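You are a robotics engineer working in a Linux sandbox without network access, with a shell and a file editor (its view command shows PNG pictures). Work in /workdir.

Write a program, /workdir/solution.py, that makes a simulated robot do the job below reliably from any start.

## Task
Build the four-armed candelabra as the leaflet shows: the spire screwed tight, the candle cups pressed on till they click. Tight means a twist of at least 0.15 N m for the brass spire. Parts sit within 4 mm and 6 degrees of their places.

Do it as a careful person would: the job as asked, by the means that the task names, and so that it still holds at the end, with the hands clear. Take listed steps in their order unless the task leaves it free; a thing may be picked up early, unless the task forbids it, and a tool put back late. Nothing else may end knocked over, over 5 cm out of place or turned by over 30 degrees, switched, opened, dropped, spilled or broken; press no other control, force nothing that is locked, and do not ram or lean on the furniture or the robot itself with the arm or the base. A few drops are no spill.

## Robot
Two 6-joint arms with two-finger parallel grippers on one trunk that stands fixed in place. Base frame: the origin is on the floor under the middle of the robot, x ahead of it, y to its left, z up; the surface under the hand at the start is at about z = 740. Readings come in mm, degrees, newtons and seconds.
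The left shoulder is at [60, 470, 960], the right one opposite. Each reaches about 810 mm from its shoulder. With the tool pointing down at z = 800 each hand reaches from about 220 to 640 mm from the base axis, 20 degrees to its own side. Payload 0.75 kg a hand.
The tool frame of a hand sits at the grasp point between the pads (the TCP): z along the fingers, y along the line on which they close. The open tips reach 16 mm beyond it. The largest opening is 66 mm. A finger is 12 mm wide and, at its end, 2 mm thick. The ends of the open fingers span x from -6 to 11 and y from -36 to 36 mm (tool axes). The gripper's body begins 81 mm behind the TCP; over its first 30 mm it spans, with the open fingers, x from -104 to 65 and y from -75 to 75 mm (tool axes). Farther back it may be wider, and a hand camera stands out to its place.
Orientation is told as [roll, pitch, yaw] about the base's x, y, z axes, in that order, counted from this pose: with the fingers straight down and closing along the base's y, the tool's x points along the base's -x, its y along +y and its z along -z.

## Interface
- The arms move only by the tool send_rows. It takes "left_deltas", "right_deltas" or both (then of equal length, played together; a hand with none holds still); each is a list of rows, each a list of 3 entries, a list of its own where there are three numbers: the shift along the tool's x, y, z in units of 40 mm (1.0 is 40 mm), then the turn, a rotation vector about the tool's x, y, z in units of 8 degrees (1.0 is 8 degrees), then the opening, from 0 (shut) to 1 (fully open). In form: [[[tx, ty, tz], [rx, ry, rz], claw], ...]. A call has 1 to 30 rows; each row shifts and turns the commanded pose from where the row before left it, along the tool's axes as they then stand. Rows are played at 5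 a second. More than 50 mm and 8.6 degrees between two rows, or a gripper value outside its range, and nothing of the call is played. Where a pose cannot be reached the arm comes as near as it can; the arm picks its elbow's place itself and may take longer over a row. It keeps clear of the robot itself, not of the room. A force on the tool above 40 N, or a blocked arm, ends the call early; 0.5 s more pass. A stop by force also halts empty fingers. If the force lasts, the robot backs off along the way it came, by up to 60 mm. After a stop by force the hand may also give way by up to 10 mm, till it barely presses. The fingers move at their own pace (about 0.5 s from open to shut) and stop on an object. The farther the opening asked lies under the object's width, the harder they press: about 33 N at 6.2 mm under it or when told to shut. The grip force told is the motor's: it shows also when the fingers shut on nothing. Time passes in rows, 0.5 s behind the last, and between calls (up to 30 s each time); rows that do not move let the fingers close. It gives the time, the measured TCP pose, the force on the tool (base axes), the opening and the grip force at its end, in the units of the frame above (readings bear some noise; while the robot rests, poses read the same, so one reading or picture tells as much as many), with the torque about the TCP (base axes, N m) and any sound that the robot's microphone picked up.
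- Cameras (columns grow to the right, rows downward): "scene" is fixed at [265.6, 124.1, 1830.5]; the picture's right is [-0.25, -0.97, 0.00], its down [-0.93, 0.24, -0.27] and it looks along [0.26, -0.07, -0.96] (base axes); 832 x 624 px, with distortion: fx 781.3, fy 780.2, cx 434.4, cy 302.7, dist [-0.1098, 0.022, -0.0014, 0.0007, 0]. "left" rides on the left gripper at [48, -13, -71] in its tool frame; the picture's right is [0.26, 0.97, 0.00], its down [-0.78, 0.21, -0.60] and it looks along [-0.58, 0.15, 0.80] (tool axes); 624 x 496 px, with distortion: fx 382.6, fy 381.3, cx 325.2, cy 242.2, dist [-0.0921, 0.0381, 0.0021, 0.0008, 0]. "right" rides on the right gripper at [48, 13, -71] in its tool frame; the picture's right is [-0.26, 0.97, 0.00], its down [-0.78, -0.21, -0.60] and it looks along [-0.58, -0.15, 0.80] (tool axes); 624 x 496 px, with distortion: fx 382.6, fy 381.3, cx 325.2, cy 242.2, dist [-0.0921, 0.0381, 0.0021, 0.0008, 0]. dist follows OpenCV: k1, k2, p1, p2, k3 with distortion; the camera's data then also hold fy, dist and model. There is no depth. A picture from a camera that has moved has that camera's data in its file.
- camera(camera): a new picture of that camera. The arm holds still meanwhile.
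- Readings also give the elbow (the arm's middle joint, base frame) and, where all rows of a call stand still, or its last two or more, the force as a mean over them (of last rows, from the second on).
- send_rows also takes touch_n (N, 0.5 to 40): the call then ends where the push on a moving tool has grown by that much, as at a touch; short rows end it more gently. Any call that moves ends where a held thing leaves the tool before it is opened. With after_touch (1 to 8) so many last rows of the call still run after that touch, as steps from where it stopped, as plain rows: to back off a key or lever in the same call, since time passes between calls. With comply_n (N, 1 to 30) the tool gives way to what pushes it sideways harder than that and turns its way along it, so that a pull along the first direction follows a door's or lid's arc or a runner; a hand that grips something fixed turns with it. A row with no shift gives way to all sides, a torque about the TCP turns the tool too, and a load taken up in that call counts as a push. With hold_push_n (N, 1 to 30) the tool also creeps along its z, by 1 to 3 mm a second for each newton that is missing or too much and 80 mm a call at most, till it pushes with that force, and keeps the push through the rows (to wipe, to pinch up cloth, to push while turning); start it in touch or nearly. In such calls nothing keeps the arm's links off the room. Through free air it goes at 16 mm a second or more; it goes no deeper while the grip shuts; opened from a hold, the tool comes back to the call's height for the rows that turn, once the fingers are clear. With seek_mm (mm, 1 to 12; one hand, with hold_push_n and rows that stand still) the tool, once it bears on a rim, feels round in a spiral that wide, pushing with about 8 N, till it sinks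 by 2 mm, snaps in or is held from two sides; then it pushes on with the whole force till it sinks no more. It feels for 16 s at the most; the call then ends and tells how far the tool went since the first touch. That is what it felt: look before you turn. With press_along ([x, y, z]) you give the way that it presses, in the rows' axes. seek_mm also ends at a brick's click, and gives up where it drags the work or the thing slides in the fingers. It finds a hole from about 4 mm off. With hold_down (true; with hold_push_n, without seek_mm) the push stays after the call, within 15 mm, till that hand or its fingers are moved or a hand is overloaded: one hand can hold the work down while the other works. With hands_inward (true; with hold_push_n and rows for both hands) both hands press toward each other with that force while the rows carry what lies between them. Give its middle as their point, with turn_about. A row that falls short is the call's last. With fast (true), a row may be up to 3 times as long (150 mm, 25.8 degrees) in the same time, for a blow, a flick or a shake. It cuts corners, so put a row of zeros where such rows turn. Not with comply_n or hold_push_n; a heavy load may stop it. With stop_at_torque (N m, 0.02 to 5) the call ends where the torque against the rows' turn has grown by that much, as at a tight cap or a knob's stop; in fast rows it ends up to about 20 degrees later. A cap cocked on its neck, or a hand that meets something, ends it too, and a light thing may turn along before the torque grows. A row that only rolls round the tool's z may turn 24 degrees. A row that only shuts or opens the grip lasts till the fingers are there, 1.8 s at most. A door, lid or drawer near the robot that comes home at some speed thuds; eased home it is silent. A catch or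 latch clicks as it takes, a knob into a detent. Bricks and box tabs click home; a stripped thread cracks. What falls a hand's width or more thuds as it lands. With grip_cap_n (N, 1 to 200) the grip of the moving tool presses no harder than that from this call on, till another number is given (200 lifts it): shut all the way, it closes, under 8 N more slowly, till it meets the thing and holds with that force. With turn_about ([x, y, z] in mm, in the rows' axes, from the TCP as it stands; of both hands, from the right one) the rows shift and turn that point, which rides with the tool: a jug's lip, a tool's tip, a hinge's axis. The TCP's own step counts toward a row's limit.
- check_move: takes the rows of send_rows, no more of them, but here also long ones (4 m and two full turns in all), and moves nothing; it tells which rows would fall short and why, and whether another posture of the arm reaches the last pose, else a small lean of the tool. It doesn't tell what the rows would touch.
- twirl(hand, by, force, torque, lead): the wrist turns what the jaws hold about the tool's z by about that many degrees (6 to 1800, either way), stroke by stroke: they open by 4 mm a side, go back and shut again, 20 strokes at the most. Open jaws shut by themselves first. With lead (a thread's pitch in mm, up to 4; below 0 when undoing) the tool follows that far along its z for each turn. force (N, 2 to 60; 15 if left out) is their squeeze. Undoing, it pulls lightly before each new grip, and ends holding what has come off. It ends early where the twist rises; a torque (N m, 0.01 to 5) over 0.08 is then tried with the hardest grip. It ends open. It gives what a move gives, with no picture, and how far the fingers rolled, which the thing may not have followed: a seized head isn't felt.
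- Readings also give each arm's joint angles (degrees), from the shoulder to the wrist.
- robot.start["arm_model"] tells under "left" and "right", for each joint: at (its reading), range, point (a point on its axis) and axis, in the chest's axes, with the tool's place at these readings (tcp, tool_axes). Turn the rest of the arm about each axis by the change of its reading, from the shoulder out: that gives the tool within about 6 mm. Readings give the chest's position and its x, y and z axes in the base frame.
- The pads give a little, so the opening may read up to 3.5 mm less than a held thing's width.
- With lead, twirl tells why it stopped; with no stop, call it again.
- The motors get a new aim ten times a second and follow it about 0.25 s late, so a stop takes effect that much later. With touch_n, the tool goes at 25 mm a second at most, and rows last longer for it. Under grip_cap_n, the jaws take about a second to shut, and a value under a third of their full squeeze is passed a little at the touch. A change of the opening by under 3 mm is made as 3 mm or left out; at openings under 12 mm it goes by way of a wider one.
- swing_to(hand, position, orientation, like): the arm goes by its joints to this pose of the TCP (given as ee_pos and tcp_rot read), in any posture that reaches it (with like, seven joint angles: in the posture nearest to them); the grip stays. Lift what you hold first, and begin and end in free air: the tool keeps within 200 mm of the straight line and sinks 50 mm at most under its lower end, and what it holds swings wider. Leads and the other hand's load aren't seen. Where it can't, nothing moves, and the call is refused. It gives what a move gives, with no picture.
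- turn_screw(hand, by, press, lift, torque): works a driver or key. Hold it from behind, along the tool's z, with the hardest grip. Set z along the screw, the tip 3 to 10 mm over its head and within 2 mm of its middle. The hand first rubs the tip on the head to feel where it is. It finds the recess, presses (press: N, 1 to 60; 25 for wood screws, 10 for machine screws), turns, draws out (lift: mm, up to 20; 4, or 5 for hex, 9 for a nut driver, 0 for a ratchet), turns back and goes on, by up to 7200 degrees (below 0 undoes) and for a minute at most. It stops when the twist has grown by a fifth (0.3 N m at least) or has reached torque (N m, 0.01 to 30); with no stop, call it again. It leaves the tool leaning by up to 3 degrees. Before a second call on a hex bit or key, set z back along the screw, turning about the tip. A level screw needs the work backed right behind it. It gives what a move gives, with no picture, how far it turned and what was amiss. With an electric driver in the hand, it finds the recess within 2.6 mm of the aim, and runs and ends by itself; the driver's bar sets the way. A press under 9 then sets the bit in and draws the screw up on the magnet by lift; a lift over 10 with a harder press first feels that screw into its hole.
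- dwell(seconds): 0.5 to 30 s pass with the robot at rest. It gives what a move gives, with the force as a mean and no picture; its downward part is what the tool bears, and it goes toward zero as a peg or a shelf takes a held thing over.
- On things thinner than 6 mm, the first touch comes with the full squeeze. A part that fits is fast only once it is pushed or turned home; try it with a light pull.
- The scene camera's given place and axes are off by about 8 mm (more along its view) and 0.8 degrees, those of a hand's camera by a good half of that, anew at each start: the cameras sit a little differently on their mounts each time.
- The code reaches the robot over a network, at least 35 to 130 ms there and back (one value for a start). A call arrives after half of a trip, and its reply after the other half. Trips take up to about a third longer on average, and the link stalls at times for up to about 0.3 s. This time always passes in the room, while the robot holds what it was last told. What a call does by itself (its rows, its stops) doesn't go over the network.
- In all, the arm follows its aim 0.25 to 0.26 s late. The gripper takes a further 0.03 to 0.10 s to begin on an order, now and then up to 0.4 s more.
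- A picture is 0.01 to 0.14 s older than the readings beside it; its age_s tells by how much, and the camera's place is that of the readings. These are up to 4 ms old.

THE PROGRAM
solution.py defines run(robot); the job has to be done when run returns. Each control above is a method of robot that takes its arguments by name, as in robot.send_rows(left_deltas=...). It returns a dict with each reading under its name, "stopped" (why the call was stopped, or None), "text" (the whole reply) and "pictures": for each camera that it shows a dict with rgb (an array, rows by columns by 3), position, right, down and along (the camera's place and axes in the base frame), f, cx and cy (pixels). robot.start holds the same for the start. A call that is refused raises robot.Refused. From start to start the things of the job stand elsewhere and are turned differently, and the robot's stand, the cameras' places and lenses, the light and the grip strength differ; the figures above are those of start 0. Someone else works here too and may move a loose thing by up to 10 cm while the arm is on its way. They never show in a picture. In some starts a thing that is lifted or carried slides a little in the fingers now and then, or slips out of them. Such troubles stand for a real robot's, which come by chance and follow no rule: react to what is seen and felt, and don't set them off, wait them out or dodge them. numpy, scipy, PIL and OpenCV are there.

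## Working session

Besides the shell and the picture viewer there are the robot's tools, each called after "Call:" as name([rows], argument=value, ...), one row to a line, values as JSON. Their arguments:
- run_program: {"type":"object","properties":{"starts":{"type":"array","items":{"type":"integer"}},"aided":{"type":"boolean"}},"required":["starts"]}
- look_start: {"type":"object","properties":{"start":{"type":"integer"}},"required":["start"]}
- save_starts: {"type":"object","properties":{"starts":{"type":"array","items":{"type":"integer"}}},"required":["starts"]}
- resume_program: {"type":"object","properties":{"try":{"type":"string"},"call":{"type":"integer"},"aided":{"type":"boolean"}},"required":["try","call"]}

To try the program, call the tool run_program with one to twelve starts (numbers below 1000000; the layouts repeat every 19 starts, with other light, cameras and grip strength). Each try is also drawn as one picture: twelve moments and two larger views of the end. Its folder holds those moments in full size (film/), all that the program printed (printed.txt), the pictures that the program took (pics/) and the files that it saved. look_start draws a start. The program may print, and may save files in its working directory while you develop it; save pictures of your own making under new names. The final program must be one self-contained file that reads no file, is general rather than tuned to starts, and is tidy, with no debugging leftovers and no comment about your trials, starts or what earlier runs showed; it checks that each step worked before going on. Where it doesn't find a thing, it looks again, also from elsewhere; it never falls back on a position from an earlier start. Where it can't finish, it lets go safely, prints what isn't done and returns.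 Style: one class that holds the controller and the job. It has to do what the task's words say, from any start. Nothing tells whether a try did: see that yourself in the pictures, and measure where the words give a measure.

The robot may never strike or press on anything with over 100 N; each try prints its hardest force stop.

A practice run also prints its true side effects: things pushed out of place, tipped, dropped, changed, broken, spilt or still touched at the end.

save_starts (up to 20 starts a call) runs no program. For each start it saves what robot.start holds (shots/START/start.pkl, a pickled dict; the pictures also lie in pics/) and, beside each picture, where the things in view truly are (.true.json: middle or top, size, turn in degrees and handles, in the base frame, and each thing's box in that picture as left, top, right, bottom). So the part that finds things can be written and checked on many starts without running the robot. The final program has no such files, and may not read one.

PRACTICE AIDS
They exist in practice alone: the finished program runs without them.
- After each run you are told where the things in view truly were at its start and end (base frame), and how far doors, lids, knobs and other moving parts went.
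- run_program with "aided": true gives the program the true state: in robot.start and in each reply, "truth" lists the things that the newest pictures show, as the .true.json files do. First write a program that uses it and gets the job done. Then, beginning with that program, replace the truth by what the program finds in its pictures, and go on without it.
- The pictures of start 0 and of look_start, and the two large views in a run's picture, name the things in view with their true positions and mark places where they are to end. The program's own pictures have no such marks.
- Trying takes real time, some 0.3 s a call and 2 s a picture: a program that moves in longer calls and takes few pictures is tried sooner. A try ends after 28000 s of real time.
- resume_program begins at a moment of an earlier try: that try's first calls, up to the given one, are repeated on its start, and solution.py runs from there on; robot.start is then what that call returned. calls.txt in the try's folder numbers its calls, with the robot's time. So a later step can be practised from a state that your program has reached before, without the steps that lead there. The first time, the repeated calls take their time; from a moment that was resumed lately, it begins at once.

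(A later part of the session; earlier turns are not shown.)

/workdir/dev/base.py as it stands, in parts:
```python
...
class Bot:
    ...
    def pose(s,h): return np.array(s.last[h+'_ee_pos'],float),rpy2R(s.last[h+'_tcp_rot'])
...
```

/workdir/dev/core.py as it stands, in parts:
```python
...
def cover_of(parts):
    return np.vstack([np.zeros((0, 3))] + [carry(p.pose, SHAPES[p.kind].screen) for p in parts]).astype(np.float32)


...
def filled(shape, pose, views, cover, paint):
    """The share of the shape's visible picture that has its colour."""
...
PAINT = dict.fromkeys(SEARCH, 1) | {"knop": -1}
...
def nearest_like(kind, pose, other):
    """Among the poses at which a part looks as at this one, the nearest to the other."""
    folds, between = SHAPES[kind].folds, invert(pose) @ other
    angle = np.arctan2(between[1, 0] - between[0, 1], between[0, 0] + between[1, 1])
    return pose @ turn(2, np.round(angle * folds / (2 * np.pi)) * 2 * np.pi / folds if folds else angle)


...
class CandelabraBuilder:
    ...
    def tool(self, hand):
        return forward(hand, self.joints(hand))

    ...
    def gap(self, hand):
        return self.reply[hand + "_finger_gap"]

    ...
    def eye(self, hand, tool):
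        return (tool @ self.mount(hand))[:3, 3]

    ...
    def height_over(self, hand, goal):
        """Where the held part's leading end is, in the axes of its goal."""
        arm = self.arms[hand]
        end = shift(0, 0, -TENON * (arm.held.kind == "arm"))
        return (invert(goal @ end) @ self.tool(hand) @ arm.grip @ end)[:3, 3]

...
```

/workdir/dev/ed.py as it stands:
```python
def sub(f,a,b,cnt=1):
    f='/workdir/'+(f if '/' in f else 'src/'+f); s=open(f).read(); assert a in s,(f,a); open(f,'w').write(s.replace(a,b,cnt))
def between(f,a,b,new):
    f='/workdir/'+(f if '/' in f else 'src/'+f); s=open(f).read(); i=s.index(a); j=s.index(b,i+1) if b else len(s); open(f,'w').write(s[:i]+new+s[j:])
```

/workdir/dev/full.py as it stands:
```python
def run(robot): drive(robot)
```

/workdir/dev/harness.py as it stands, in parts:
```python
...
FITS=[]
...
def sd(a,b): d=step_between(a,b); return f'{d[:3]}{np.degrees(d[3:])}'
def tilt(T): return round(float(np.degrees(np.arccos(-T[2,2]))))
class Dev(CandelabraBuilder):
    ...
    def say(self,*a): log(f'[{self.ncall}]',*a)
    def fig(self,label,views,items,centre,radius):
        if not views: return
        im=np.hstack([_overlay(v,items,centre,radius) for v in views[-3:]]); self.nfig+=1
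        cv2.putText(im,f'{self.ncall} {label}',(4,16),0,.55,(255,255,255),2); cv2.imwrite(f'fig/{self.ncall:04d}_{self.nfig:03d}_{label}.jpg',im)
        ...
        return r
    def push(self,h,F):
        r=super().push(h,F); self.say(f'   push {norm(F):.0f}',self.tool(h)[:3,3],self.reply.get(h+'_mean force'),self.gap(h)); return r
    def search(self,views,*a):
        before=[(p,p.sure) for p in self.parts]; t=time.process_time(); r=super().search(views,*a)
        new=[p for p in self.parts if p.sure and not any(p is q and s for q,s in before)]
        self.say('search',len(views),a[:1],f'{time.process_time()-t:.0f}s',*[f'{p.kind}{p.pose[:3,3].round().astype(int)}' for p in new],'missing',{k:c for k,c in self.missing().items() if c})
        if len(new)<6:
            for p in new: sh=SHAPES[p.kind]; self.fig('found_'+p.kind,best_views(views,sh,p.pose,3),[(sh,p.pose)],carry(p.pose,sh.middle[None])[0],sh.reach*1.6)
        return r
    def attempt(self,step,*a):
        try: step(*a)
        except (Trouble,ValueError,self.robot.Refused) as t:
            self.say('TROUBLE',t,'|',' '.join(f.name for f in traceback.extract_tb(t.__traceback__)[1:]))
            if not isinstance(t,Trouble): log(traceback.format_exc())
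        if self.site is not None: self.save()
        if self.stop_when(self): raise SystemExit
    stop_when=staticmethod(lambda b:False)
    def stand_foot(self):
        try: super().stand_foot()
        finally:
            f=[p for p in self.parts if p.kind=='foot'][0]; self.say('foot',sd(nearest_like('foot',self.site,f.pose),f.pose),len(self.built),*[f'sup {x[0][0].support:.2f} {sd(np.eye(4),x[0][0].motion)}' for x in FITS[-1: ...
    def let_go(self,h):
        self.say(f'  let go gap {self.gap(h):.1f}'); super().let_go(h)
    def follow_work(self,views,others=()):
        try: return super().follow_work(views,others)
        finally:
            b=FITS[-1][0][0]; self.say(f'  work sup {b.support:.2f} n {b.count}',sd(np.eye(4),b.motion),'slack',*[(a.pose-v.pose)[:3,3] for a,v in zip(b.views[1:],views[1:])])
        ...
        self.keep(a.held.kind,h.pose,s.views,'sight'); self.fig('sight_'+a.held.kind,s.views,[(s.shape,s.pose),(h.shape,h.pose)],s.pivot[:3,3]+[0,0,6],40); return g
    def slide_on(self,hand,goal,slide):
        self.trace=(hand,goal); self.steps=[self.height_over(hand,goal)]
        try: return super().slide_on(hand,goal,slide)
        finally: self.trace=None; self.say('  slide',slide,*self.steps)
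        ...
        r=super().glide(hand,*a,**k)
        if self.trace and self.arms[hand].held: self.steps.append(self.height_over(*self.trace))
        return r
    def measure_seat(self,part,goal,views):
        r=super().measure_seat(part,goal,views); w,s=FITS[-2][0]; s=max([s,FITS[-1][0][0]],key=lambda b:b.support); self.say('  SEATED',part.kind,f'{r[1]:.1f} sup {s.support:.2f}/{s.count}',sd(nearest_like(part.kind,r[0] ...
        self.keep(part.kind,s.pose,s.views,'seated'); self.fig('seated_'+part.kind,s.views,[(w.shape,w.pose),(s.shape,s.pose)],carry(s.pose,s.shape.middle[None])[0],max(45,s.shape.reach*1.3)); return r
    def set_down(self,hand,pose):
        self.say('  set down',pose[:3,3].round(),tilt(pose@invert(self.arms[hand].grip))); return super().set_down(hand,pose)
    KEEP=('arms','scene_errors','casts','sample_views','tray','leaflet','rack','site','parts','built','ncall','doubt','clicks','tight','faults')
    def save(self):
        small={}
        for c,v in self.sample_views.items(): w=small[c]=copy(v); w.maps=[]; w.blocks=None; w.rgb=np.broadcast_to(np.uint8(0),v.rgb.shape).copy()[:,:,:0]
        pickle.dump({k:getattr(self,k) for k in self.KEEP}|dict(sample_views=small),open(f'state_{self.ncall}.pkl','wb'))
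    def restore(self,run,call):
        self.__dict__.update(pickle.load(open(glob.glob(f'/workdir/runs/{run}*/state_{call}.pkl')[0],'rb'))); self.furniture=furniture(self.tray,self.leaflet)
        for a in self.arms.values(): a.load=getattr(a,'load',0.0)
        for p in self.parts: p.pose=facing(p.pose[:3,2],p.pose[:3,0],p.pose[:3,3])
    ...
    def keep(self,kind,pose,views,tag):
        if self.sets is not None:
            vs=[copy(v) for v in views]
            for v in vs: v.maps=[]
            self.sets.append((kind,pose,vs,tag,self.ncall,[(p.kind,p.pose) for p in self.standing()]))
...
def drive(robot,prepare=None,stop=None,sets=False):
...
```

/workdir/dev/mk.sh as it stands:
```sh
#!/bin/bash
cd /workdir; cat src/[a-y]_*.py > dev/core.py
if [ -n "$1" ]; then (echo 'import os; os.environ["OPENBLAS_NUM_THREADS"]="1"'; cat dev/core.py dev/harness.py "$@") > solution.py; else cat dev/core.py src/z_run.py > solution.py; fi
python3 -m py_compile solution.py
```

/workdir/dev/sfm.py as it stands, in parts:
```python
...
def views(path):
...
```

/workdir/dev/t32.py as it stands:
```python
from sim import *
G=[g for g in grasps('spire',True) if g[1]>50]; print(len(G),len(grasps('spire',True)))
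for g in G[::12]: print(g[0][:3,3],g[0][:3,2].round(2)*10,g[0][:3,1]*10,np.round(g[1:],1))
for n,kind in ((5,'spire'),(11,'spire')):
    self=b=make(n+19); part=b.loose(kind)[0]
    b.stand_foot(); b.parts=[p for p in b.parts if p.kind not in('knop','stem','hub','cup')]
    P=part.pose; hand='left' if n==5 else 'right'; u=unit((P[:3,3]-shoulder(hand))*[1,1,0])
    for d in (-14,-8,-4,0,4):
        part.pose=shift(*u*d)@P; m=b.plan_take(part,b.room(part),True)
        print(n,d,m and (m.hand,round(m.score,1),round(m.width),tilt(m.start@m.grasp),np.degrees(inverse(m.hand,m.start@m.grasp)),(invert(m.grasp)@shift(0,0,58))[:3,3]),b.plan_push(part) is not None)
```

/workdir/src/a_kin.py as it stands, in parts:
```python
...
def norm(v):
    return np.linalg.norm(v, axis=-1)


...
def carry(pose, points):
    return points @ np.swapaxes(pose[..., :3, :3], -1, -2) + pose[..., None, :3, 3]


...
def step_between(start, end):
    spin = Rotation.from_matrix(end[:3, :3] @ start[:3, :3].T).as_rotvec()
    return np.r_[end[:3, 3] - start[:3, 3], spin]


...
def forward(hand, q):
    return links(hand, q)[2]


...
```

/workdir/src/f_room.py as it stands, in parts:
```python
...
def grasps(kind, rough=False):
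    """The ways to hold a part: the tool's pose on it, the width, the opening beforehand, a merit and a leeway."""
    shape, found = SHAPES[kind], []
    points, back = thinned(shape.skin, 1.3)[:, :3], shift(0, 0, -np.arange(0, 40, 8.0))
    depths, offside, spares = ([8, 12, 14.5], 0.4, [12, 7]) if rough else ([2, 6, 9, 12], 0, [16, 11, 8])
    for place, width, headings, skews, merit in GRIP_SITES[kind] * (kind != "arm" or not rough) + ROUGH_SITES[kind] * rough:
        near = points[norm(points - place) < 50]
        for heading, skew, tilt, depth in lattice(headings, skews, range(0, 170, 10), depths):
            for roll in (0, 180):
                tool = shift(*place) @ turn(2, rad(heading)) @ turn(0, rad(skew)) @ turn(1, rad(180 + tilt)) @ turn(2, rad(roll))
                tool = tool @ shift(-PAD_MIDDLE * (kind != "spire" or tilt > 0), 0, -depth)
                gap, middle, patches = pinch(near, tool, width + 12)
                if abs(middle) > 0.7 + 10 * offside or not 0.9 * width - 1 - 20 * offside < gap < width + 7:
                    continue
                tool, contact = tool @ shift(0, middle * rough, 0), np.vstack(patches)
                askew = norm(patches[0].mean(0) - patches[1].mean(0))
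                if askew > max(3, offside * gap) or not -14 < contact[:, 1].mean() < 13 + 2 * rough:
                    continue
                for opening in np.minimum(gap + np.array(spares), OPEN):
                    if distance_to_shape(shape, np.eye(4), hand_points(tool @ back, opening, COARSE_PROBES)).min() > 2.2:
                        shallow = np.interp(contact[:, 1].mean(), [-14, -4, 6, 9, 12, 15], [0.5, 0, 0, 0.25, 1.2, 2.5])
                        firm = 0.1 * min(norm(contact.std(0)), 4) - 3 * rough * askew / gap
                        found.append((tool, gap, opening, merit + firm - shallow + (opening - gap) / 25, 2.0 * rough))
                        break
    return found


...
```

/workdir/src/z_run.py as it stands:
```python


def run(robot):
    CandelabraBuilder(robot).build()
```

```bash
cd /workdir && cat > dev/e2.py <<'EOF'
from ed import *
sub('/workdir/src/f_room.py','''                askew = norm(patches[0].mean(0) - patches[1].mean(0))
                if askew > max(3, offside * gap) or not -14 < contact[:, 1].mean() < 13 + 2 * rough:
                    continue
''','''                askew, outermost = norm(patches[0].mean(0) - patches[1].mean(0)), max(p[:, 1].mean() for p in patches)
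                if askew > max(3, offside * gap) or not -14 < outermost < 13 + 2 * rough:
                    continue
''')
sub('/workdir/src/f_room.py','''np.interp(contact[:, 1].mean(), [-14, -4, 6, 9, 12, 15], [0.5, 0, 0, 0.25, 1.2, 2.5])''','''np.interp(outermost, [-14, -4, 6, 9, 12, 15], [0.5, 0, 0, 0.25, 1.2, 2.5])''')
EOF
cat dev/ed.py; cd dev && python3 e2.py && cd .. && bash dev/mk.sh dev/full.py && cd dev && timeout 500 python3 t32.py
```

```text
def sub(f,a,b,cnt=1):
    f='/workdir/'+(f if '/' in f else 'src/'+f); s=open(f).read(); assert a in s,(f,a); open(f,'w').write(s.replace(a,b,cnt))
def between(f,a,b,new):
    f='/workdir/'+(f if '/' in f else 'src/'+f); s=open(f).read(); i=s.index(a); j=s.index(b,i+1) if b else len(s); open(f,'w').write(s[:i]+new+s[j:])Traceback (most recent call last):
  File "/workdir/dev/e2.py", line 2, in <module>
    sub('/workdir/src/f_room.py','''                askew = norm(patches[0].mean(0) - patches[1].mean(0))
    ~~~^^^^^^^^^^^^^^^^^^^^^^^^^^^^^^^^^^^^^^^^^^^^^^^^^^^^^^^^^^^^^^^^^^^^^^^^^^^^^^^^^^^^^^^^^^^^^^^^^^
                    if askew > max(3, offside * gap) or not -14 < contact[:, 1].mean() < 13 + 2 * rough:
                    ^^^^^^^^^^^^^^^^^^^^^^^^^^^^^^^^^^^^^^^^^^^^^^^^^^^^^^^^^^^^^^^^^^^^^^^^^^^^^^^^^^^^
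    ...<3 lines>...
                        continue
                        ^^^^^^^^
    ''')
    ^^^^
  File "/workdir/dev/ed.py", line 2, in sub
    f='/workdir/'+(f if '/' in f else 'src/'+f); s=open(f).read(); assert a in s,(f,a); open(f,'w').write(s.replace(a,b,cnt))
                                                   ~~~~^^^
FileNotFoundError: [Errno 2] No such file or directory: '/workdir//workdir/src/f_room.py'
```

```bash
cd /workdir && sed -i "s#/workdir/src/##" dev/e2.py && cd dev && python3 e2.py && cd .. && bash dev/mk.sh dev/full.py && cd dev && timeout 500 python3 t32.py
```

```text
442 1865
[-0.  -8.1 29.4] [ 0.   9.8 -1.7] [0.  1.7 9.8] [57.  66.   0.1  2. ]
[ 5.6 -6.6 29.1] [-3.4  9.3 -1.6] [0.  1.7 9.8] [57.  66.   0.1  2. ]
[ 7.4 -4.3 28.7] [-6.4  7.5 -1.3] [0.  1.7 9.8] [57.2 66.   0.   2. ]
[ 8.4 -1.6 28.1] [-8.7  4.9 -0.9] [0.  1.7 9.8] [57.5 66.  -0.2  2. ]
[ 8.4  1.3 27.6] [-9.8  1.7 -0.3] [0.  1.7 9.8] [57.7 66.  -0.5  2. ]
[ 7.4  4.1 27.1] [-9.8 -1.7  0.3] [0.  1.7 9.8] [57.9 66.  -0.9  2. ]
[ 8.9  8.3 26.4] [-8.7 -4.9  0.9] [0.  1.7 9.8] [58.5 66.  -2.3  2. ]
[-0.  -8.  29.3] [ 0.  10.  -0.9] [ 0.   0.9 10. ] [56.6 66.   0.1  2. ]
[ 5.6 -6.5 29.1] [-3.4  9.4 -0.8] [ 0.   0.9 10. ] [56.8 66.   0.2  2. ]
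[ 7.4 -4.2 28.8] [-6.4  7.6 -0.7] [ 0.   0.9 10. ] [56.9 66.   0.2  2. ]
[ 8.4 -1.4 28.5] [-8.7  5.  -0.4] [ 0.   0.9 10. ] [57.1 66.  -0.   2. ]
[ 8.4  1.5 28.2] [-9.8  1.7 -0.2] [ 0.   0.9 10. ] [57.4 66.  -0.5  2. ]
[ 7.4  4.3 27.9] [-9.8 -1.7  0.2] [ 0.   0.9 10. ] [57.6 66.  -1.1  2. ]
[ 8.9  8.5 27.7] [-8.7 -5.   0.4] [ 0.   0.9 10. ] [57.9 66.  -1.7  2. ]
[ 1.4  8.3 27.4] [-5.  -8.6  0.8] [ 0.   0.9 10. ] [57.9 66.  -1.9  2. ]
[ -0.  -14.5  28.8] [ 0. 10. -0.] [ 0.  0. 10.] [57.5 66.  -2.4  2. ]
[  7.8 -12.6  28.8] [-3.4  9.4 -0. ] [ 0.  0. 10.] [57.5 66.  -2.3  2. ]
[11.6 -9.2 28.8] [-6.4  7.7 -0. ] [ 0.  0. 10.] [57.5 66.  -2.3  2. ]
[14.1 -4.7 28.8] [-8.7  5.  -0. ] [ 0.  0. 10.] [57.5 66.  -2.3  2. ]
[14.8  0.4 28.8] [-9.8  1.7 -0. ] [ 0.  0. 10.] [57.5 66.  -2.3  2. ]
[13.8  5.5 28.8] [-9.8 -1.7  0. ] [ 0.  0. 10.] [57.5 66.  -2.3  2. ]
[11.1  9.8 28.8] [-8.7 -5.   0. ] [ 0.  0. 10.] [57.5 66.  -2.3  2. ]
[ 7.  13.  28.9] [-6.4 -7.7  0. ] [ 0.  0. 10.] [57.4 66.  -2.4  2. ]
[ 2.1 14.7 28.8] [-3.4 -9.4  0. ] [ 0.  0. 10.] [57.5 66.  -2.3  2. ]
[  6.9 -10.2  27.6] [-3.4  9.4  0.8] [ 0.  -0.9 10. ] [57.8 66.  -2.1  2. ]
[11.1 -5.3 28. ] [-7.7  6.4  0.6] [ 0.  -0.9 10. ] [57.9 66.  -1.8  2. ]
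[ 8.4  1.6 28.4] [-9.8  1.7  0.2] [ 0.  -0.9 10. ] [57.6 66.  -0.8  2. ]
[ 7.4  4.4 28.7] [-9.8 -1.7 -0.2] [ 0.  -0.9 10. ] [57.3 66.  -0.2  2. ]
[ 5.4  6.6 29. ] [-8.7 -5.  -0.4] [ 0.  -0.9 10. ] [57.1 66.   0.   2. ]
[ 2.8  8.1 29.1] [-6.4 -7.6 -0.7] [ 0.  -0.9 10. ] [56.9 66.   0.1  2. ]
[-0.1  8.6 29.2] [-3.4 -9.4 -0.8] [ 0.  -0.9 10. ] [56.8 66.   0.2  2. ]
[ 6.6 -5.1 26.9] [-5.   8.5  1.5] [ 0.  -1.7  9.8] [58.3 66.  -1.4  2. ]
[ 8.5  0.3 27.9] [-9.4  3.4  0.6] [ 0.  -1.7  9.8] [58.  66.  -1.1  2. ]
[12.   3.1 28.4] [-10.   0.   0.] [ 0.  -1.7  9.8] [58.2 66.  -1.2  2. ]
[10.3  7.  29.1] [-9.4 -3.4 -0.6] [ 0.  -1.7  9.8] [58.1 66.  -1.1  2. ]
[ 7.3 10.1 29.7] [-7.7 -6.3 -1.1] [ 0.  -1.7  9.8] [57.8 66.  -0.6  2. ]
[ 3.4 11.9 30. ] [-5.  -8.5 -1.5] [ 0.  -1.7  9.8] [57.7 66.  -0.2  2. ]
5 -14 ('left', np.float64(-3.1), 58, 40, array([31.2, 68.7, 39.2,  9.8, 33.2, -6.9]), array([  7.4, -29.6,  12. ])) False
5 -8 ('left', np.float64(-3.2), 58, 49, array([ 30.8,  66.3,  49.9,  25. ,  16.2, -21.2]), array([  7.4, -29.7,   9.5])) False
5 -4 ('left', np.float64(-3.3), 58, 49, array([ 30.8,  67.4,  47.5,  23.4,  17.3, -19.4]), array([  7.4, -29.7,   9.5])) False
5 0 ('left', np.float64(-3.4), 58, 49, array([ 30.7,  67.8,  46.3,  22.5,  18. , -18.5]), array([  7.4, -29.6,  12. ])) False
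5 4 ('left', np.float64(-3.2), 58, 49, array([31.7, 69.5, 43.2, 10.8, 18.3, -8.8]), array([  6.2, -29.6,   8.1])) False
11 -14 ('right', np.float64(-3.6), 58, 40, array([34.1, 69.3, 38.2,  0.4, 32.7, 11.9]), array([ 8. , 29.7, 12. ])) False
11 -8 ('right', np.float64(-5.3), 58, 50, array([ 32.6,  66.3,  50. ,  22.8,  14.9, -19.1]), array([ 3.9, 29.4, 14.4])) False
11 -4 ('right', np.float64(-5.6), 58, 50, array([ 32.7,  67.3,  47.8,  19.6,  15.8, -15.1]), array([ 4.3, 29.4, 14.2])) False
11 0 ('right', np.float64(-5.3), 58, 50, array([ 32.5,  68.5,  45.2,  19.6,  17.2, -15.8]), array([ 3.9, 29.4, 14.4])) False
11 4 ('right', np.float64(-5.4), 58, 50, array([ 32.7,  69.8,  42.6,  16.9,  18.4, -12.2]), array([ 4.3, 29.4, 14.2])) False
```

```bash
cd /workdir && cat > dev/e3.py <<'EOF'
from ed import *
H='dev/harness.py'
between(H,"    def push(self,h,F):","    def search(self",'''    def push(self,h,tool,F):
        r=super().push(h,tool,F); self.say(f'   push {norm(F):.0f}',(self.tool(h)-tool)[:3,3],self.reply.get(h+'_mean force'),self.gap(h)); return r
    def anchor(self,h):
        q,n=self.arms[h].q,self.ncall; super().anchor(h)
        if n!=self.ncall:
            d=step_between(forward(h,q),forward(h,self.arms[h].q))
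            if norm(d[:3])>4: self.say('   anchor',h,d[:3],np.degrees(self.arms[h].q-q))
    def shove(self,part,h,tool,slide):
        self.say('SHOVE',part.kind,part.pose[:3,3].round(),h,slide,tilt(tool)); return super().shove(part,h,tool,slide)
    def enter(self,h,goal,slide,hosts):
        g,ok=super().enter(h,goal,slide,hosts); self.say('  ENTERED' if ok else '  NOT ENTERED'); return g,ok
    def withdraw(self,h,goal,height):
        self.say('  WITHDRAW',height); return super().withdraw(h,goal,height)
    def drive_home(self,h,goal,slide):
        r=super().drive_home(h,goal,slide); self.say('  HOME' if r else '  NOT HOME',self.height_over(h,goal)); return r
    def close_on(self,h,part):
        if part is self.pending: self.say('RETAKE',part.kind)
        return super().close_on(h,part)
    def take_stock(self):
        self.say('STOCK',self.doubt); return super().take_stock()
    def search_seats(self,views):
        p=self.pending; super().search_seats(views)
        if self.pending is not p: self.say('FOUND ON SEAT',self.pending.kind,sd(self.built[0].pose@self.pending.seat,self.pending.pose))
''')
between(H,"    def follow_work(","    def slide_on(",'''    def follow_work(self,views,parts,others=()):
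        try: return super().follow_work(views,parts,others)
        finally:
            b=FITS[-1][0][0]; self.say(f'  work sup {b.support:.2f} n {b.count}',sd(np.eye(4),b.motion),'slack',*[(a.pose-v.pose)[:3,3] for a,v in zip(b.views[1:],views[1:])])
    def sight(self,hand,goal,slide,hosts):
        g=super().sight(hand,goal,slide,hosts); s,h=FITS[-1][0]; a=self.arms[hand]
        self.say(f'  sight seat {s.support:.2f}/{s.count}',sd(np.eye(4),s.motion),f'held {h.support:.2f}/{h.count}',sd(np.eye(4),h.motion),'at',self.height_over(hand,g)-[0,0,slide])
        self.keep(a.held.kind,h.pose,s.views,'sight'); self.fig('sight_'+a.held.kind,s.views,[(s.shape,s.pose),(h.shape,h.pose)],s.pivot[:3,3]+[0,0,6],40); return g
''')
between(H,"    def measure_seat(","    def set_down(",'''    def measure_seat(self,part,views):
        r=super().measure_seat(part,views); w,s=FITS[-2][0]; s=max([s,FITS[-1][0][0]],key=lambda b:b.support); self.say('  SEATED',part.kind,f'{r:.1f} sup {s.support:.2f}/{s.count} fill {filled(s.shape,s.pose,s.views,cover_of(self.built[:-1]),PAINT[part.kind]):.2f}',sd(nearest_like(part.kind,self.built[0].pose@part.seat,part.pose),part.pose))
        self.keep(part.kind,s.pose,s.views,'seated'); self.fig('seated_'+part.kind,s.views,[(w.shape,w.pose),(s.shape,s.pose)],carry(s.pose,s.shape.middle[None])[0],max(45,s.shape.reach*1.3)); return r
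''')
sub(H,"'clicks','tight'","'pending','patience'")
sub(H,"            self.say('TROUBLE',t,","            self.troubles+=1; self.say('TROUBLE',t,")
sub(H,"    stop_when=staticmethod","    troubles=0\n    stop_when=staticmethod")
open('/workdir/dev/full.py','w').write("def run(robot): drive(robot,stop=lambda b:b.troubles>=7 or b.reply['time_s']>3000)\n")
EOF
cd dev && python3 e3.py && cd .. && bash dev/mk.sh dev/full.py && ls runs | tail -5
```

```text
030_start3
030_start4
030_start9
031_start3
031_start4
```

Call:
run_program(starts=[19,21,23,24,25,28,30,31], aided=true)

```text
start 19: the program ran to its end; ended at 1792 s after 1093 calls; force stops 0; side effects: none; picture: runs/032_start19/film.png
truly, at the start (base frame, mm): candelabra foot middle [481.0, 10.0, 845.0], turned -88.0 degrees; baluster stem middle [566.0, 341.0, 785.0], turned -148.0 degrees; four-way hub middle [595.0, 248.0, 772.0], turned -43.0 degrees; copper knop middle [617.0, -91.0, 769.0], turned 166.0 degrees; scroll arm middle [409.0, 400.0, 754.0], turned -75.0 degrees; drip pan middle [451.0, -181.0, 765.0], turned -88.0 degrees; scroll arm middle [427.0, 113.0, 756.0], turned 178.0 degrees; drip pan middle [453.0, -271.0, 765.0], turned -88.0 degrees; scroll arm middle [431.0, 351.0, 761.0], turned 100.0 degrees; drip pan middle [536.0, -179.0, 765.0], turned -88.0 degrees; scroll arm middle [394.0, 266.0, 756.0], turned -106.0 degrees; drip pan middle [538.0, -269.0, 765.0], turned -88.0 degrees; brass spire middle [563.0, 116.0, 762.0], turned 52.0 degrees; candle cup middle [541.0, -111.0, 765.0], turned -99.0 degrees; candle cup middle [616.0, -187.0, 771.0], turned -88.0 degrees; candle cup middle [474.0, -96.0, 765.0], turned -173.0 degrees
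truly, at the end (base frame, mm): candelabra foot middle [323.0, 8.0, 833.0], turned -103.0 degrees; baluster stem middle [322.0, 8.0, 807.0], turned 169.0 degrees; four-way hub middle [323.0, 8.0, 860.0], turned -102.0 degrees; copper knop middle [323.0, 9.0, 897.0], turned -76.0 degrees; scroll arm middle [337.0, 73.0, 875.0], turned 78.0 degrees; drip pan middle [224.0, 31.0, 893.0], turned 99.0 degrees; scroll arm middle [309.0, -56.0, 876.0], turned -102.0 degrees; drip pan middle [301.0, -91.0, 893.0], turned 179.0 degrees; scroll arm middle [258.0, 23.0, 875.0], turned 168.0 degrees; drip pan middle [345.0, 107.0, 893.0], turned -131.0 degrees; scroll arm middle [387.0, -6.0, 875.0], turned -12.0 degrees; drip pan middle [422.0, -12.0, 893.0], turned 175.0 degrees; brass spire middle [323.0, 8.0, 943.0], turned 80.0 degrees; candle cup middle [423.0, -13.0, 917.0], turned -55.0 degrees; candle cup middle [301.0, -91.0, 917.0], turned 67.0 degrees; candle cup middle [223.0, 30.0, 917.0], turned -127.0 degrees
The candelabra is built.

start 21: the program ran to its end; ended at 1152 s after 475 calls; force stops 0; side effects: none; picture: runs/032_start21/film.png
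truly, at the start (base frame, mm): candelabra foot middle [520.0, -41.0, 845.0], turned -79.0 degrees; baluster stem middle [633.0, 353.0, 785.0], turned -41.0 degrees; four-way hub middle [464.0, 363.0, 771.0], turned 174.0 degrees; copper knop middle [552.0, 150.0, 769.0], turned -176.0 degrees; scroll arm middle [402.0, 159.0, 757.0], turned 98.0 degrees; drip pan middle [454.0, -194.0, 765.0], turned -89.0 degrees; scroll arm middle [628.0, 219.0, 758.0], turned 153.0 degrees; drip pan middle [456.0, -284.0, 765.0], turned -89.0 degrees; scroll arm middle [480.0, 221.0, 794.0], turned -179.0 degrees; drip pan middle [539.0, -193.0, 765.0], turned -89.0 degrees; scroll arm middle [508.0, 92.0, 760.0], turned 113.0 degrees; drip pan middle [541.0, -283.0, 765.0], turned -89.0 degrees; brass spire middle [558.0, 104.0, 762.0], turned 127.0 degrees; candle cup middle [630.0, -39.0, 765.0], turned 122.0 degrees; candle cup middle [641.0, 36.0, 765.0], turned 156.0 degrees; candle cup middle [595.0, -332.0, 765.0], turned 53.0 degrees
truly, at the end (base frame, mm): candelabra foot middle [346.0, 18.0, 833.0], turned -58.0 degrees; baluster stem middle [347.0, 18.0, 807.0], turned -62.0 degrees; four-way hub middle [346.0, 18.0, 860.0], turned 125.0 degrees; copper knop middle [552.0, 150.0, 769.0], turned -177.0 degrees; scroll arm middle [402.0, 159.0, 757.0], turned 98.0 degrees; drip pan middle [454.0, -194.0, 765.0], turned -89.0 degrees; scroll arm middle [628.0, 219.0, 758.0], turned 153.0 degrees; drip pan middle [456.0, -284.0, 765.0], turned -89.0 degrees; scroll arm middle [480.0, 221.0, 794.0], turned -179.0 degrees; drip pan middle [539.0, -193.0, 765.0], turned -89.0 degrees; scroll arm middle [508.0, 92.0, 760.0], turned 113.0 degrees; drip pan middle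 [541.0, -283.0, 765.0], turned -89.0 degrees; brass spire middle [558.0, 104.0, 762.0], turned 127.0 degrees; candle cup middle [630.0, -39.0, 765.0], turned 122.0 degrees; candle cup middle [641.0, 36.0, 765.0], turned 156.0 degrees; candle cup middle [595.0, -332.0, 765.0], turned 53.0 degrees
Not done: 1 x hub not built in; 1 x knop not built in; 1 x spire not built in; 4 x arm not built in; 4 x pan not built in; 4 x cup not built in

start 23: the program ran to its end; ended at 1572 s after 822 calls; force stops 0; side effects: cd arm1 is still touched; picture: runs/032_start23/film.png
truly, at the start (base frame, mm): candelabra foot middle [389.0, 35.0, 842.0], turned 48.0 degrees; baluster stem middle [611.0, 316.0, 785.0], turned -90.0 degrees; four-way hub middle [606.0, 231.0, 772.0], turned -45.0 degrees; copper knop middle [599.0, 139.0, 769.0], turned 81.0 degrees; scroll arm middle [478.0, 429.0, 748.0], turned -24.0 degrees; drip pan middle [451.0, -194.0, 765.0], turned -90.0 degrees; scroll arm middle [483.0, 271.0, 794.0], turned 180.0 degrees; drip pan middle [451.0, -284.0, 765.0], turned -90.0 degrees; scroll arm middle [483.0, 221.0, 794.0], turned 180.0 degrees; drip pan middle [536.0, -194.0, 765.0], turned -90.0 degrees; scroll arm middle [403.0, -129.0, 755.0], turned 34.0 degrees; drip pan middle [536.0, -284.0, 765.0], turned -90.0 degrees; brass spire middle [570.0, 58.0, 762.0], turned -9.0 degrees; candle cup middle [621.0, 23.0, 765.0], turned 9.0 degrees; candle cup middle [561.0, -18.0, 765.0], turned 51.0 degrees; candle cup middle [660.0, -256.0, 759.0], turned 47.0 degrees
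truly, at the end (base frame, mm): candelabra foot middle [310.0, 16.0, 833.0], turned 84.0 degrees; baluster stem middle [310.0, 15.0, 807.0], turned -134.0 degrees; four-way hub middle [310.0, 15.0, 860.0], turned -94.0 degrees; copper knop middle [310.0, 15.0, 897.0], turned -180.0 degrees; scroll arm middle [478.0, 429.0, 748.0], turned -24.0 degrees; drip pan middle [451.0, -194.0, 765.0], turned -90.0 degrees; scroll arm middle [252.0, 7.0, 930.0], turned 168.0 degrees; drip pan middle [451.0, -284.0, 765.0], turned -90.0 degrees; scroll arm middle [376.0, 10.0, 875.0], turned -4.0 degrees; drip pan middle [536.0, -194.0, 765.0], turned -90.0 degrees; scroll arm middle [305.0, -50.0, 875.0], turned -94.0 degrees; drip pan middle [536.0, -284.0, 765.0], turned -90.0 degrees; brass spire middle [310.0, 16.0, 943.0], turned -19.0 degrees; candle cup middle [621.0, 23.0, 765.0], turned 9.0 degrees; candle cup middle [561.0, -18.0, 765.0], turned 51.0 degrees; candle cup middle [660.0, -256.0, 759.0], turned 44.0 degrees

start 24: the program ran to its end; ended at 797 s after 423 calls; force stops 0; side effects: none; picture: runs/032_start24/film.png
truly, at the start (base frame, mm): candelabra foot middle [412.0, -12.0, 845.0], turned -39.0 degrees; baluster stem middle [575.0, 352.0, 785.0], turned 42.0 degrees; four-way hub middle [606.0, 231.0, 772.0], turned -45.0 degrees; copper knop middle [550.0, 124.0, 769.0], turned 3.0 degrees; scroll arm middle [492.0, 336.0, 760.0], turned -134.0 degrees; drip pan middle [451.0, -194.0, 765.0], turned -90.0 degrees; scroll arm middle [484.0, 271.0, 794.0], turned 180.0 degrees; drip pan middle [451.0, -284.0, 765.0], turned -90.0 degrees; scroll arm middle [483.0, 221.0, 794.0], turned 180.0 degrees; drip pan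 middle [536.0, -194.0, 765.0], turned -90.0 degrees; scroll arm middle [435.0, 172.0, 758.0], turned 21.0 degrees; drip pan middle [536.0, -284.0, 765.0], turned -90.0 degrees; brass spire middle [668.0, 85.0, 753.0], turned -55.0 degrees; candle cup middle [611.0, -70.0, 765.0], turned -24.0 degrees; candle cup middle [687.0, -190.0, 753.0], turned -131.0 degrees; candle cup middle [662.0, -298.0, 759.0], turned 27.0 degrees
truly, at the end (base frame, mm): candelabra foot middle [325.0, 23.0, 833.0], turned 5.0 degrees; baluster stem middle [325.0, 23.0, 807.0], turned 10.0 degrees; four-way hub middle [325.0, 23.0, 860.0], turned -82.0 degrees; copper knop middle [325.0, 23.0, 897.0], turned 45.0 degrees; scroll arm middle [492.0, 336.0, 760.0], turned -134.0 degrees; drip pan middle [451.0, -194.0, 765.0], turned -90.0 degrees; scroll arm middle [483.0, 271.0, 794.0], turned 180.0 degrees; drip pan middle [451.0, -284.0, 765.0], turned -90.0 degrees; scroll arm middle [483.0, 221.0, 794.0], turned 180.0 degrees; drip pan middle [536.0, -194.0, 765.0], turned -90.0 degrees; scroll arm middle [435.0, 172.0, 758.0], turned 21.0 degrees; drip pan middle [536.0, -284.0, 765.0], turned -90.0 degrees; brass spire middle [660.0, 71.0, 750.0], turned 148.0 degrees; candle cup middle [611.0, -70.0, 765.0], turned -24.0 degrees; candle cup middle [687.0, -190.0, 753.0], turned -131.0 degrees; candle cup middle [662.0, -298.0, 759.0], turned 28.0 degrees
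Not done: 1 x spire not built in; 4 x arm not built in; 4 x pan not built in; 4 x cup not built in

start 25: the program ran to its end; ended at 1709 s after 1002 calls; force stops 0; side effects: none; picture: runs/032_start25/film.png
truly, at the start (base frame, mm): candelabra foot middle [424.0, 62.0, 845.0], turned 153.0 degrees; baluster stem middle [515.0, 433.0, 758.0], turned 178.0 degrees; four-way hub middle [606.0, 231.0, 772.0], turned -45.0 degrees; copper knop middle [546.0, -13.0, 769.0], turned 136.0 degrees; scroll arm middle [439.0, 333.0, 760.0], turned 172.0 degrees; drip pan middle [451.0, -194.0, 765.0], turned -90.0 degrees; scroll arm middle [483.0, 271.0, 794.0], turned 180.0 degrees; drip pan middle [451.0, -284.0, 765.0], turned -90.0 degrees; scroll arm middle [454.0, 193.0, 760.0], turned 165.0 degrees; drip pan middle [536.0, -194.0, 765.0], turned -90.0 degrees; scroll arm middle [630.0, 330.0, 756.0], turned 93.0 degrees; drip pan middle [536.0, -284.0, 765.0], turned -90.0 degrees; brass spire middle [627.0, 38.0, 763.0], turned 166.0 degrees; candle cup middle [624.0, -26.0, 765.0], turned 53.0 degrees; candle cup middle [616.0, -204.0, 771.0], turned -90.0 degrees; candle cup middle [687.0, -287.0, 753.0], turned -31.0 degrees
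truly, at the end (base frame, mm): candelabra foot middle [330.0, 14.0, 833.0], turned -180.0 degrees; baluster stem middle [329.0, 13.0, 807.0], turned 7.0 degrees; four-way hub middle [330.0, 14.0, 860.0], turned -90.0 degrees; copper knop middle [329.0, 14.0, 897.0], turned 144.0 degrees; scroll arm middle [329.0, 80.0, 875.0], turned 90.0 degrees; drip pan middle [227.0, 14.0, 893.0], turned -123.0 degrees; scroll arm middle [330.0, -52.0, 875.0], turned -90.0 degrees; drip pan middle [288.0, -197.0, 745.0], turned 45.0 degrees; scroll arm middle [263.0, 14.0, 875.0], turned -180.0 degrees; drip pan middle [431.0, 15.0, 893.0], turned 63.0 degrees; scroll arm middle [396.0, 14.0, 875.0], turned 0.0 degrees; drip pan middle [329.0, 115.0, 893.0], turned -132.0 degrees; brass spire middle [330.0, 14.0, 943.0], turned -113.0 degrees; candle cup middle [625.0, -28.0, 765.0], turned 51.0 degrees; candle cup middle [615.0, -206.0, 771.0], turned -90.0 degrees; candle cup middle [687.0, -287.0, 753.0], turned -31.0 degrees

start 28: the program ran to its end; ended at 1662 s after 1158 calls; force stops 0; side effects: cd arm3 is still touched; picture: runs/032_start28/film.png
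truly, at the start (base frame, mm): candelabra foot middle [455.0, -37.0, 845.0], turned -7.0 degrees; baluster stem middle [593.0, 330.0, 785.0], turned -124.0 degrees; four-way hub middle [606.0, 231.0, 772.0], turned -45.0 degrees; copper knop middle [618.0, 107.0, 769.0], turned -44.0 degrees; scroll arm middle [452.0, 342.0, 757.0], turned -70.0 degrees; drip pan middle [451.0, -194.0, 765.0], turned -90.0 degrees; scroll arm middle [388.0, 248.0, 778.0], turned -8.0 degrees; drip pan middle [451.0, -284.0, 765.0], turned -90.0 degrees; scroll arm middle [446.0, 106.0, 760.0], turned 162.0 degrees; drip pan middle [536.0, -194.0, 765.0], turned -90.0 degrees; scroll arm middle [484.0, 171.0, 794.0], turned 180.0 degrees; drip pan middle [536.0, -284.0, 765.0], turned -90.0 degrees; brass spire middle [591.0, 61.0, 762.0], turned -135.0 degrees; candle cup middle [627.0, -184.0, 765.0], turned -3.0 degrees; candle cup middle [598.0, -75.0, 765.0], turned 59.0 degrees; candle cup middle [646.0, -390.0, 753.0], turned -165.0 degrees
truly, at the end (base frame, mm): candelabra foot middle [324.0, 12.0, 833.0], turned 0.0 degrees; baluster stem middle [324.0, 12.0, 807.0], turned 13.0 degrees; four-way hub middle [324.0, 12.0, 860.0], turned -92.0 degrees; copper knop middle [323.0, 12.0, 897.0], turned -101.0 degrees; scroll arm middle [452.0, 342.0, 757.0], turned -70.0 degrees; drip pan middle [451.0, -194.0, 765.0], turned -90.0 degrees; scroll arm middle [388.0, 248.0, 778.0], turned -8.0 degrees; drip pan middle [451.0, -284.0, 765.0], turned -90.0 degrees; scroll arm middle [446.0, 106.0, 760.0], turned 162.0 degrees; drip pan middle [536.0, -194.0, 765.0], turned -90.0 degrees; scroll arm middle [554.0, 161.0, 836.0], turned 1.0 degrees; drip pan middle [536.0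, -284.0, 765.0], turned -90.0 degrees; brass spire middle [324.0, 12.0, 943.0], turned 99.0 degrees; candle cup middle [627.0, -184.0, 765.0], turned -9.0 degrees; candle cup middle [646.0, -390.0, 753.0], turned -165.0 degrees; candle cup middle [536.0, -390.0, 752.0], turned -64.0 degrees

start 30: the program ran to its end; ended at 687 s after 370 calls; force stops 0; side effects: none; picture: runs/032_start30/film.png
truly, at the start (base frame, mm): candelabra foot middle [452.0, -170.0, 845.0], turned -95.0 degrees; baluster stem middle [744.0, 316.0, 758.0], turned -109.0 degrees; four-way hub middle [606.0, 131.0, 772.0], turned -45.0 degrees; copper knop middle [565.0, -106.0, 769.0], turned -31.0 degrees; scroll arm middle [515.0, 299.0, 748.0], turned -145.0 degrees; drip pan middle [451.0, -294.0, 765.0], turned -90.0 degrees; scroll arm middle [448.0, 150.0, 760.0], turned 95.0 degrees; drip pan middle [451.0, -384.0, 765.0], turned -90.0 degrees; scroll arm middle [539.0, -49.0, 760.0], turned 143.0 degrees; drip pan middle [536.0, -294.0, 765.0], turned -90.0 degrees; scroll arm middle [450.0, 61.0, 760.0], turned -156.0 degrees; drip pan middle [536.0, -384.0, 765.0], turned -90.0 degrees; brass spire middle [667.0, -56.0, 752.0], turned 27.0 degrees; candle cup middle [643.0, -72.0, 764.0], turned 141.0 degrees; candle cup middle [690.0, -92.0, 752.0], turned 103.0 degrees; candle cup middle [616.0, -364.0, 771.0], turned -90.0 degrees
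truly, at the end (base frame, mm): candelabra foot middle [321.0, 6.0, 833.0], turned -89.0 degrees; baluster stem middle [321.0, 5.0, 807.0], turned 63.0 degrees; four-way hub middle [321.0, 6.0, 860.0], turned -92.0 degrees; copper knop middle [321.0, 7.0, 897.0], turned -3.0 degrees; scroll arm middle [515.0, 299.0, 748.0], turned -145.0 degrees; drip pan middle [451.0, -294.0, 765.0], turned -90.0 degrees; scroll arm middle [448.0, 150.0, 760.0], turned 95.0 degrees; drip pan middle [451.0, -384.0, 765.0], turned -90.0 degrees; scroll arm middle [539.0, -49.0, 760.0], turned 143.0 degrees; drip pan middle [536.0, -294.0, 765.0], turned -90.0 degrees; scroll arm middle [334.0, 282.0, 748.0], turned -15.0 degrees; drip pan middle [536.0, -384.0, 765.0], turned -90.0 degrees; brass spire middle [671.0, -52.0, 750.0], turned 71.0 degrees; candle cup middle [334.0, -303.0, 752.0], turned 14.0 degrees; candle cup middle [505.0, -99.0, 764.0], turned -172.0 degrees; candle cup middle [616.0, -364.0, 771.0], turned -90.0 degrees
Not done: 1 x spire not built in; 4 x arm not built in; 4 x pan not built in; 4 x cup not built in

start 31: the program ran to its end; ended at 1847 s after 1142 calls; force stops 0; side effects: none; picture: runs/032_start31/film.png
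truly, at the start (base frame, mm): candelabra foot middle [436.0, 34.0, 845.0], turned 74.0 degrees; baluster stem middle [423.0, 419.0, 759.0], turned -6.0 degrees; four-way hub middle [606.0, 231.0, 772.0], turned -45.0 degrees; copper knop middle [635.0, 29.0, 769.0], turned -122.0 degrees; scroll arm middle [414.0, 307.0, 757.0], turned -25.0 degrees; drip pan middle [451.0, -194.0, 765.0], turned -90.0 degrees; scroll arm middle [578.0, 342.0, 755.0], turned 76.0 degrees; drip pan middle [451.0, -284.0, 765.0], turned -90.0 degrees; scroll arm middle [483.0, 221.0, 794.0], turned 180.0 degrees; drip pan middle [536.0, -194.0, 765.0], turned -90.0 degrees; scroll arm middle [483.0, 171.0, 794.0], turned 180.0 degrees; drip pan middle [536.0, -284.0, 765.0], turned -90.0 degrees; brass spire middle [580.0, 92.0, 762.0], turned -132.0 degrees; candle cup middle [562.0, 34.0, 765.0], turned -104.0 degrees; candle cup middle [541.0, -126.0, 765.0], turned 82.0 degrees; candle cup middle [611.0, -312.0, 765.0], turned -73.0 degrees
truly, at the end (base frame, mm): candelabra foot middle [327.0, 9.0, 833.0], turned 89.0 degrees; baluster stem middle [326.0, 8.0, 807.0], turned 137.0 degrees; four-way hub middle [327.0, 9.0, 860.0], turned -89.0 degrees; copper knop middle [327.0, 10.0, 897.0], turned 156.0 degrees; scroll arm middle [260.0, 8.0, 876.0], turned -179.0 degrees; drip pan middle [428.0, 12.0, 893.0], turned 11.0 degrees; scroll arm middle [325.0, 75.0, 875.0], turned 91.0 degrees; drip pan middle [225.0, 8.0, 893.0], turned -168.0 degrees; scroll arm middle [328.0, -57.0, 875.0], turned -89.0 degrees; drip pan middle [324.0, 111.0, 893.0], turned -130.0 degrees; scroll arm middle [393.0, 11.0, 875.0], turned 1.0 degrees; drip pan middle [329.0, -92.0, 893.0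], turned -39.0 degrees; brass spire middle [327.0, 9.0, 943.0], turned -87.0 degrees; candle cup middle [561.0, 35.0, 764.0], turned -92.0 degrees; candle cup middle [541.0, -126.0, 765.0], turned 82.0 degrees; candle cup middle [611.0, -312.0, 765.0], turned -73.0 degrees
```

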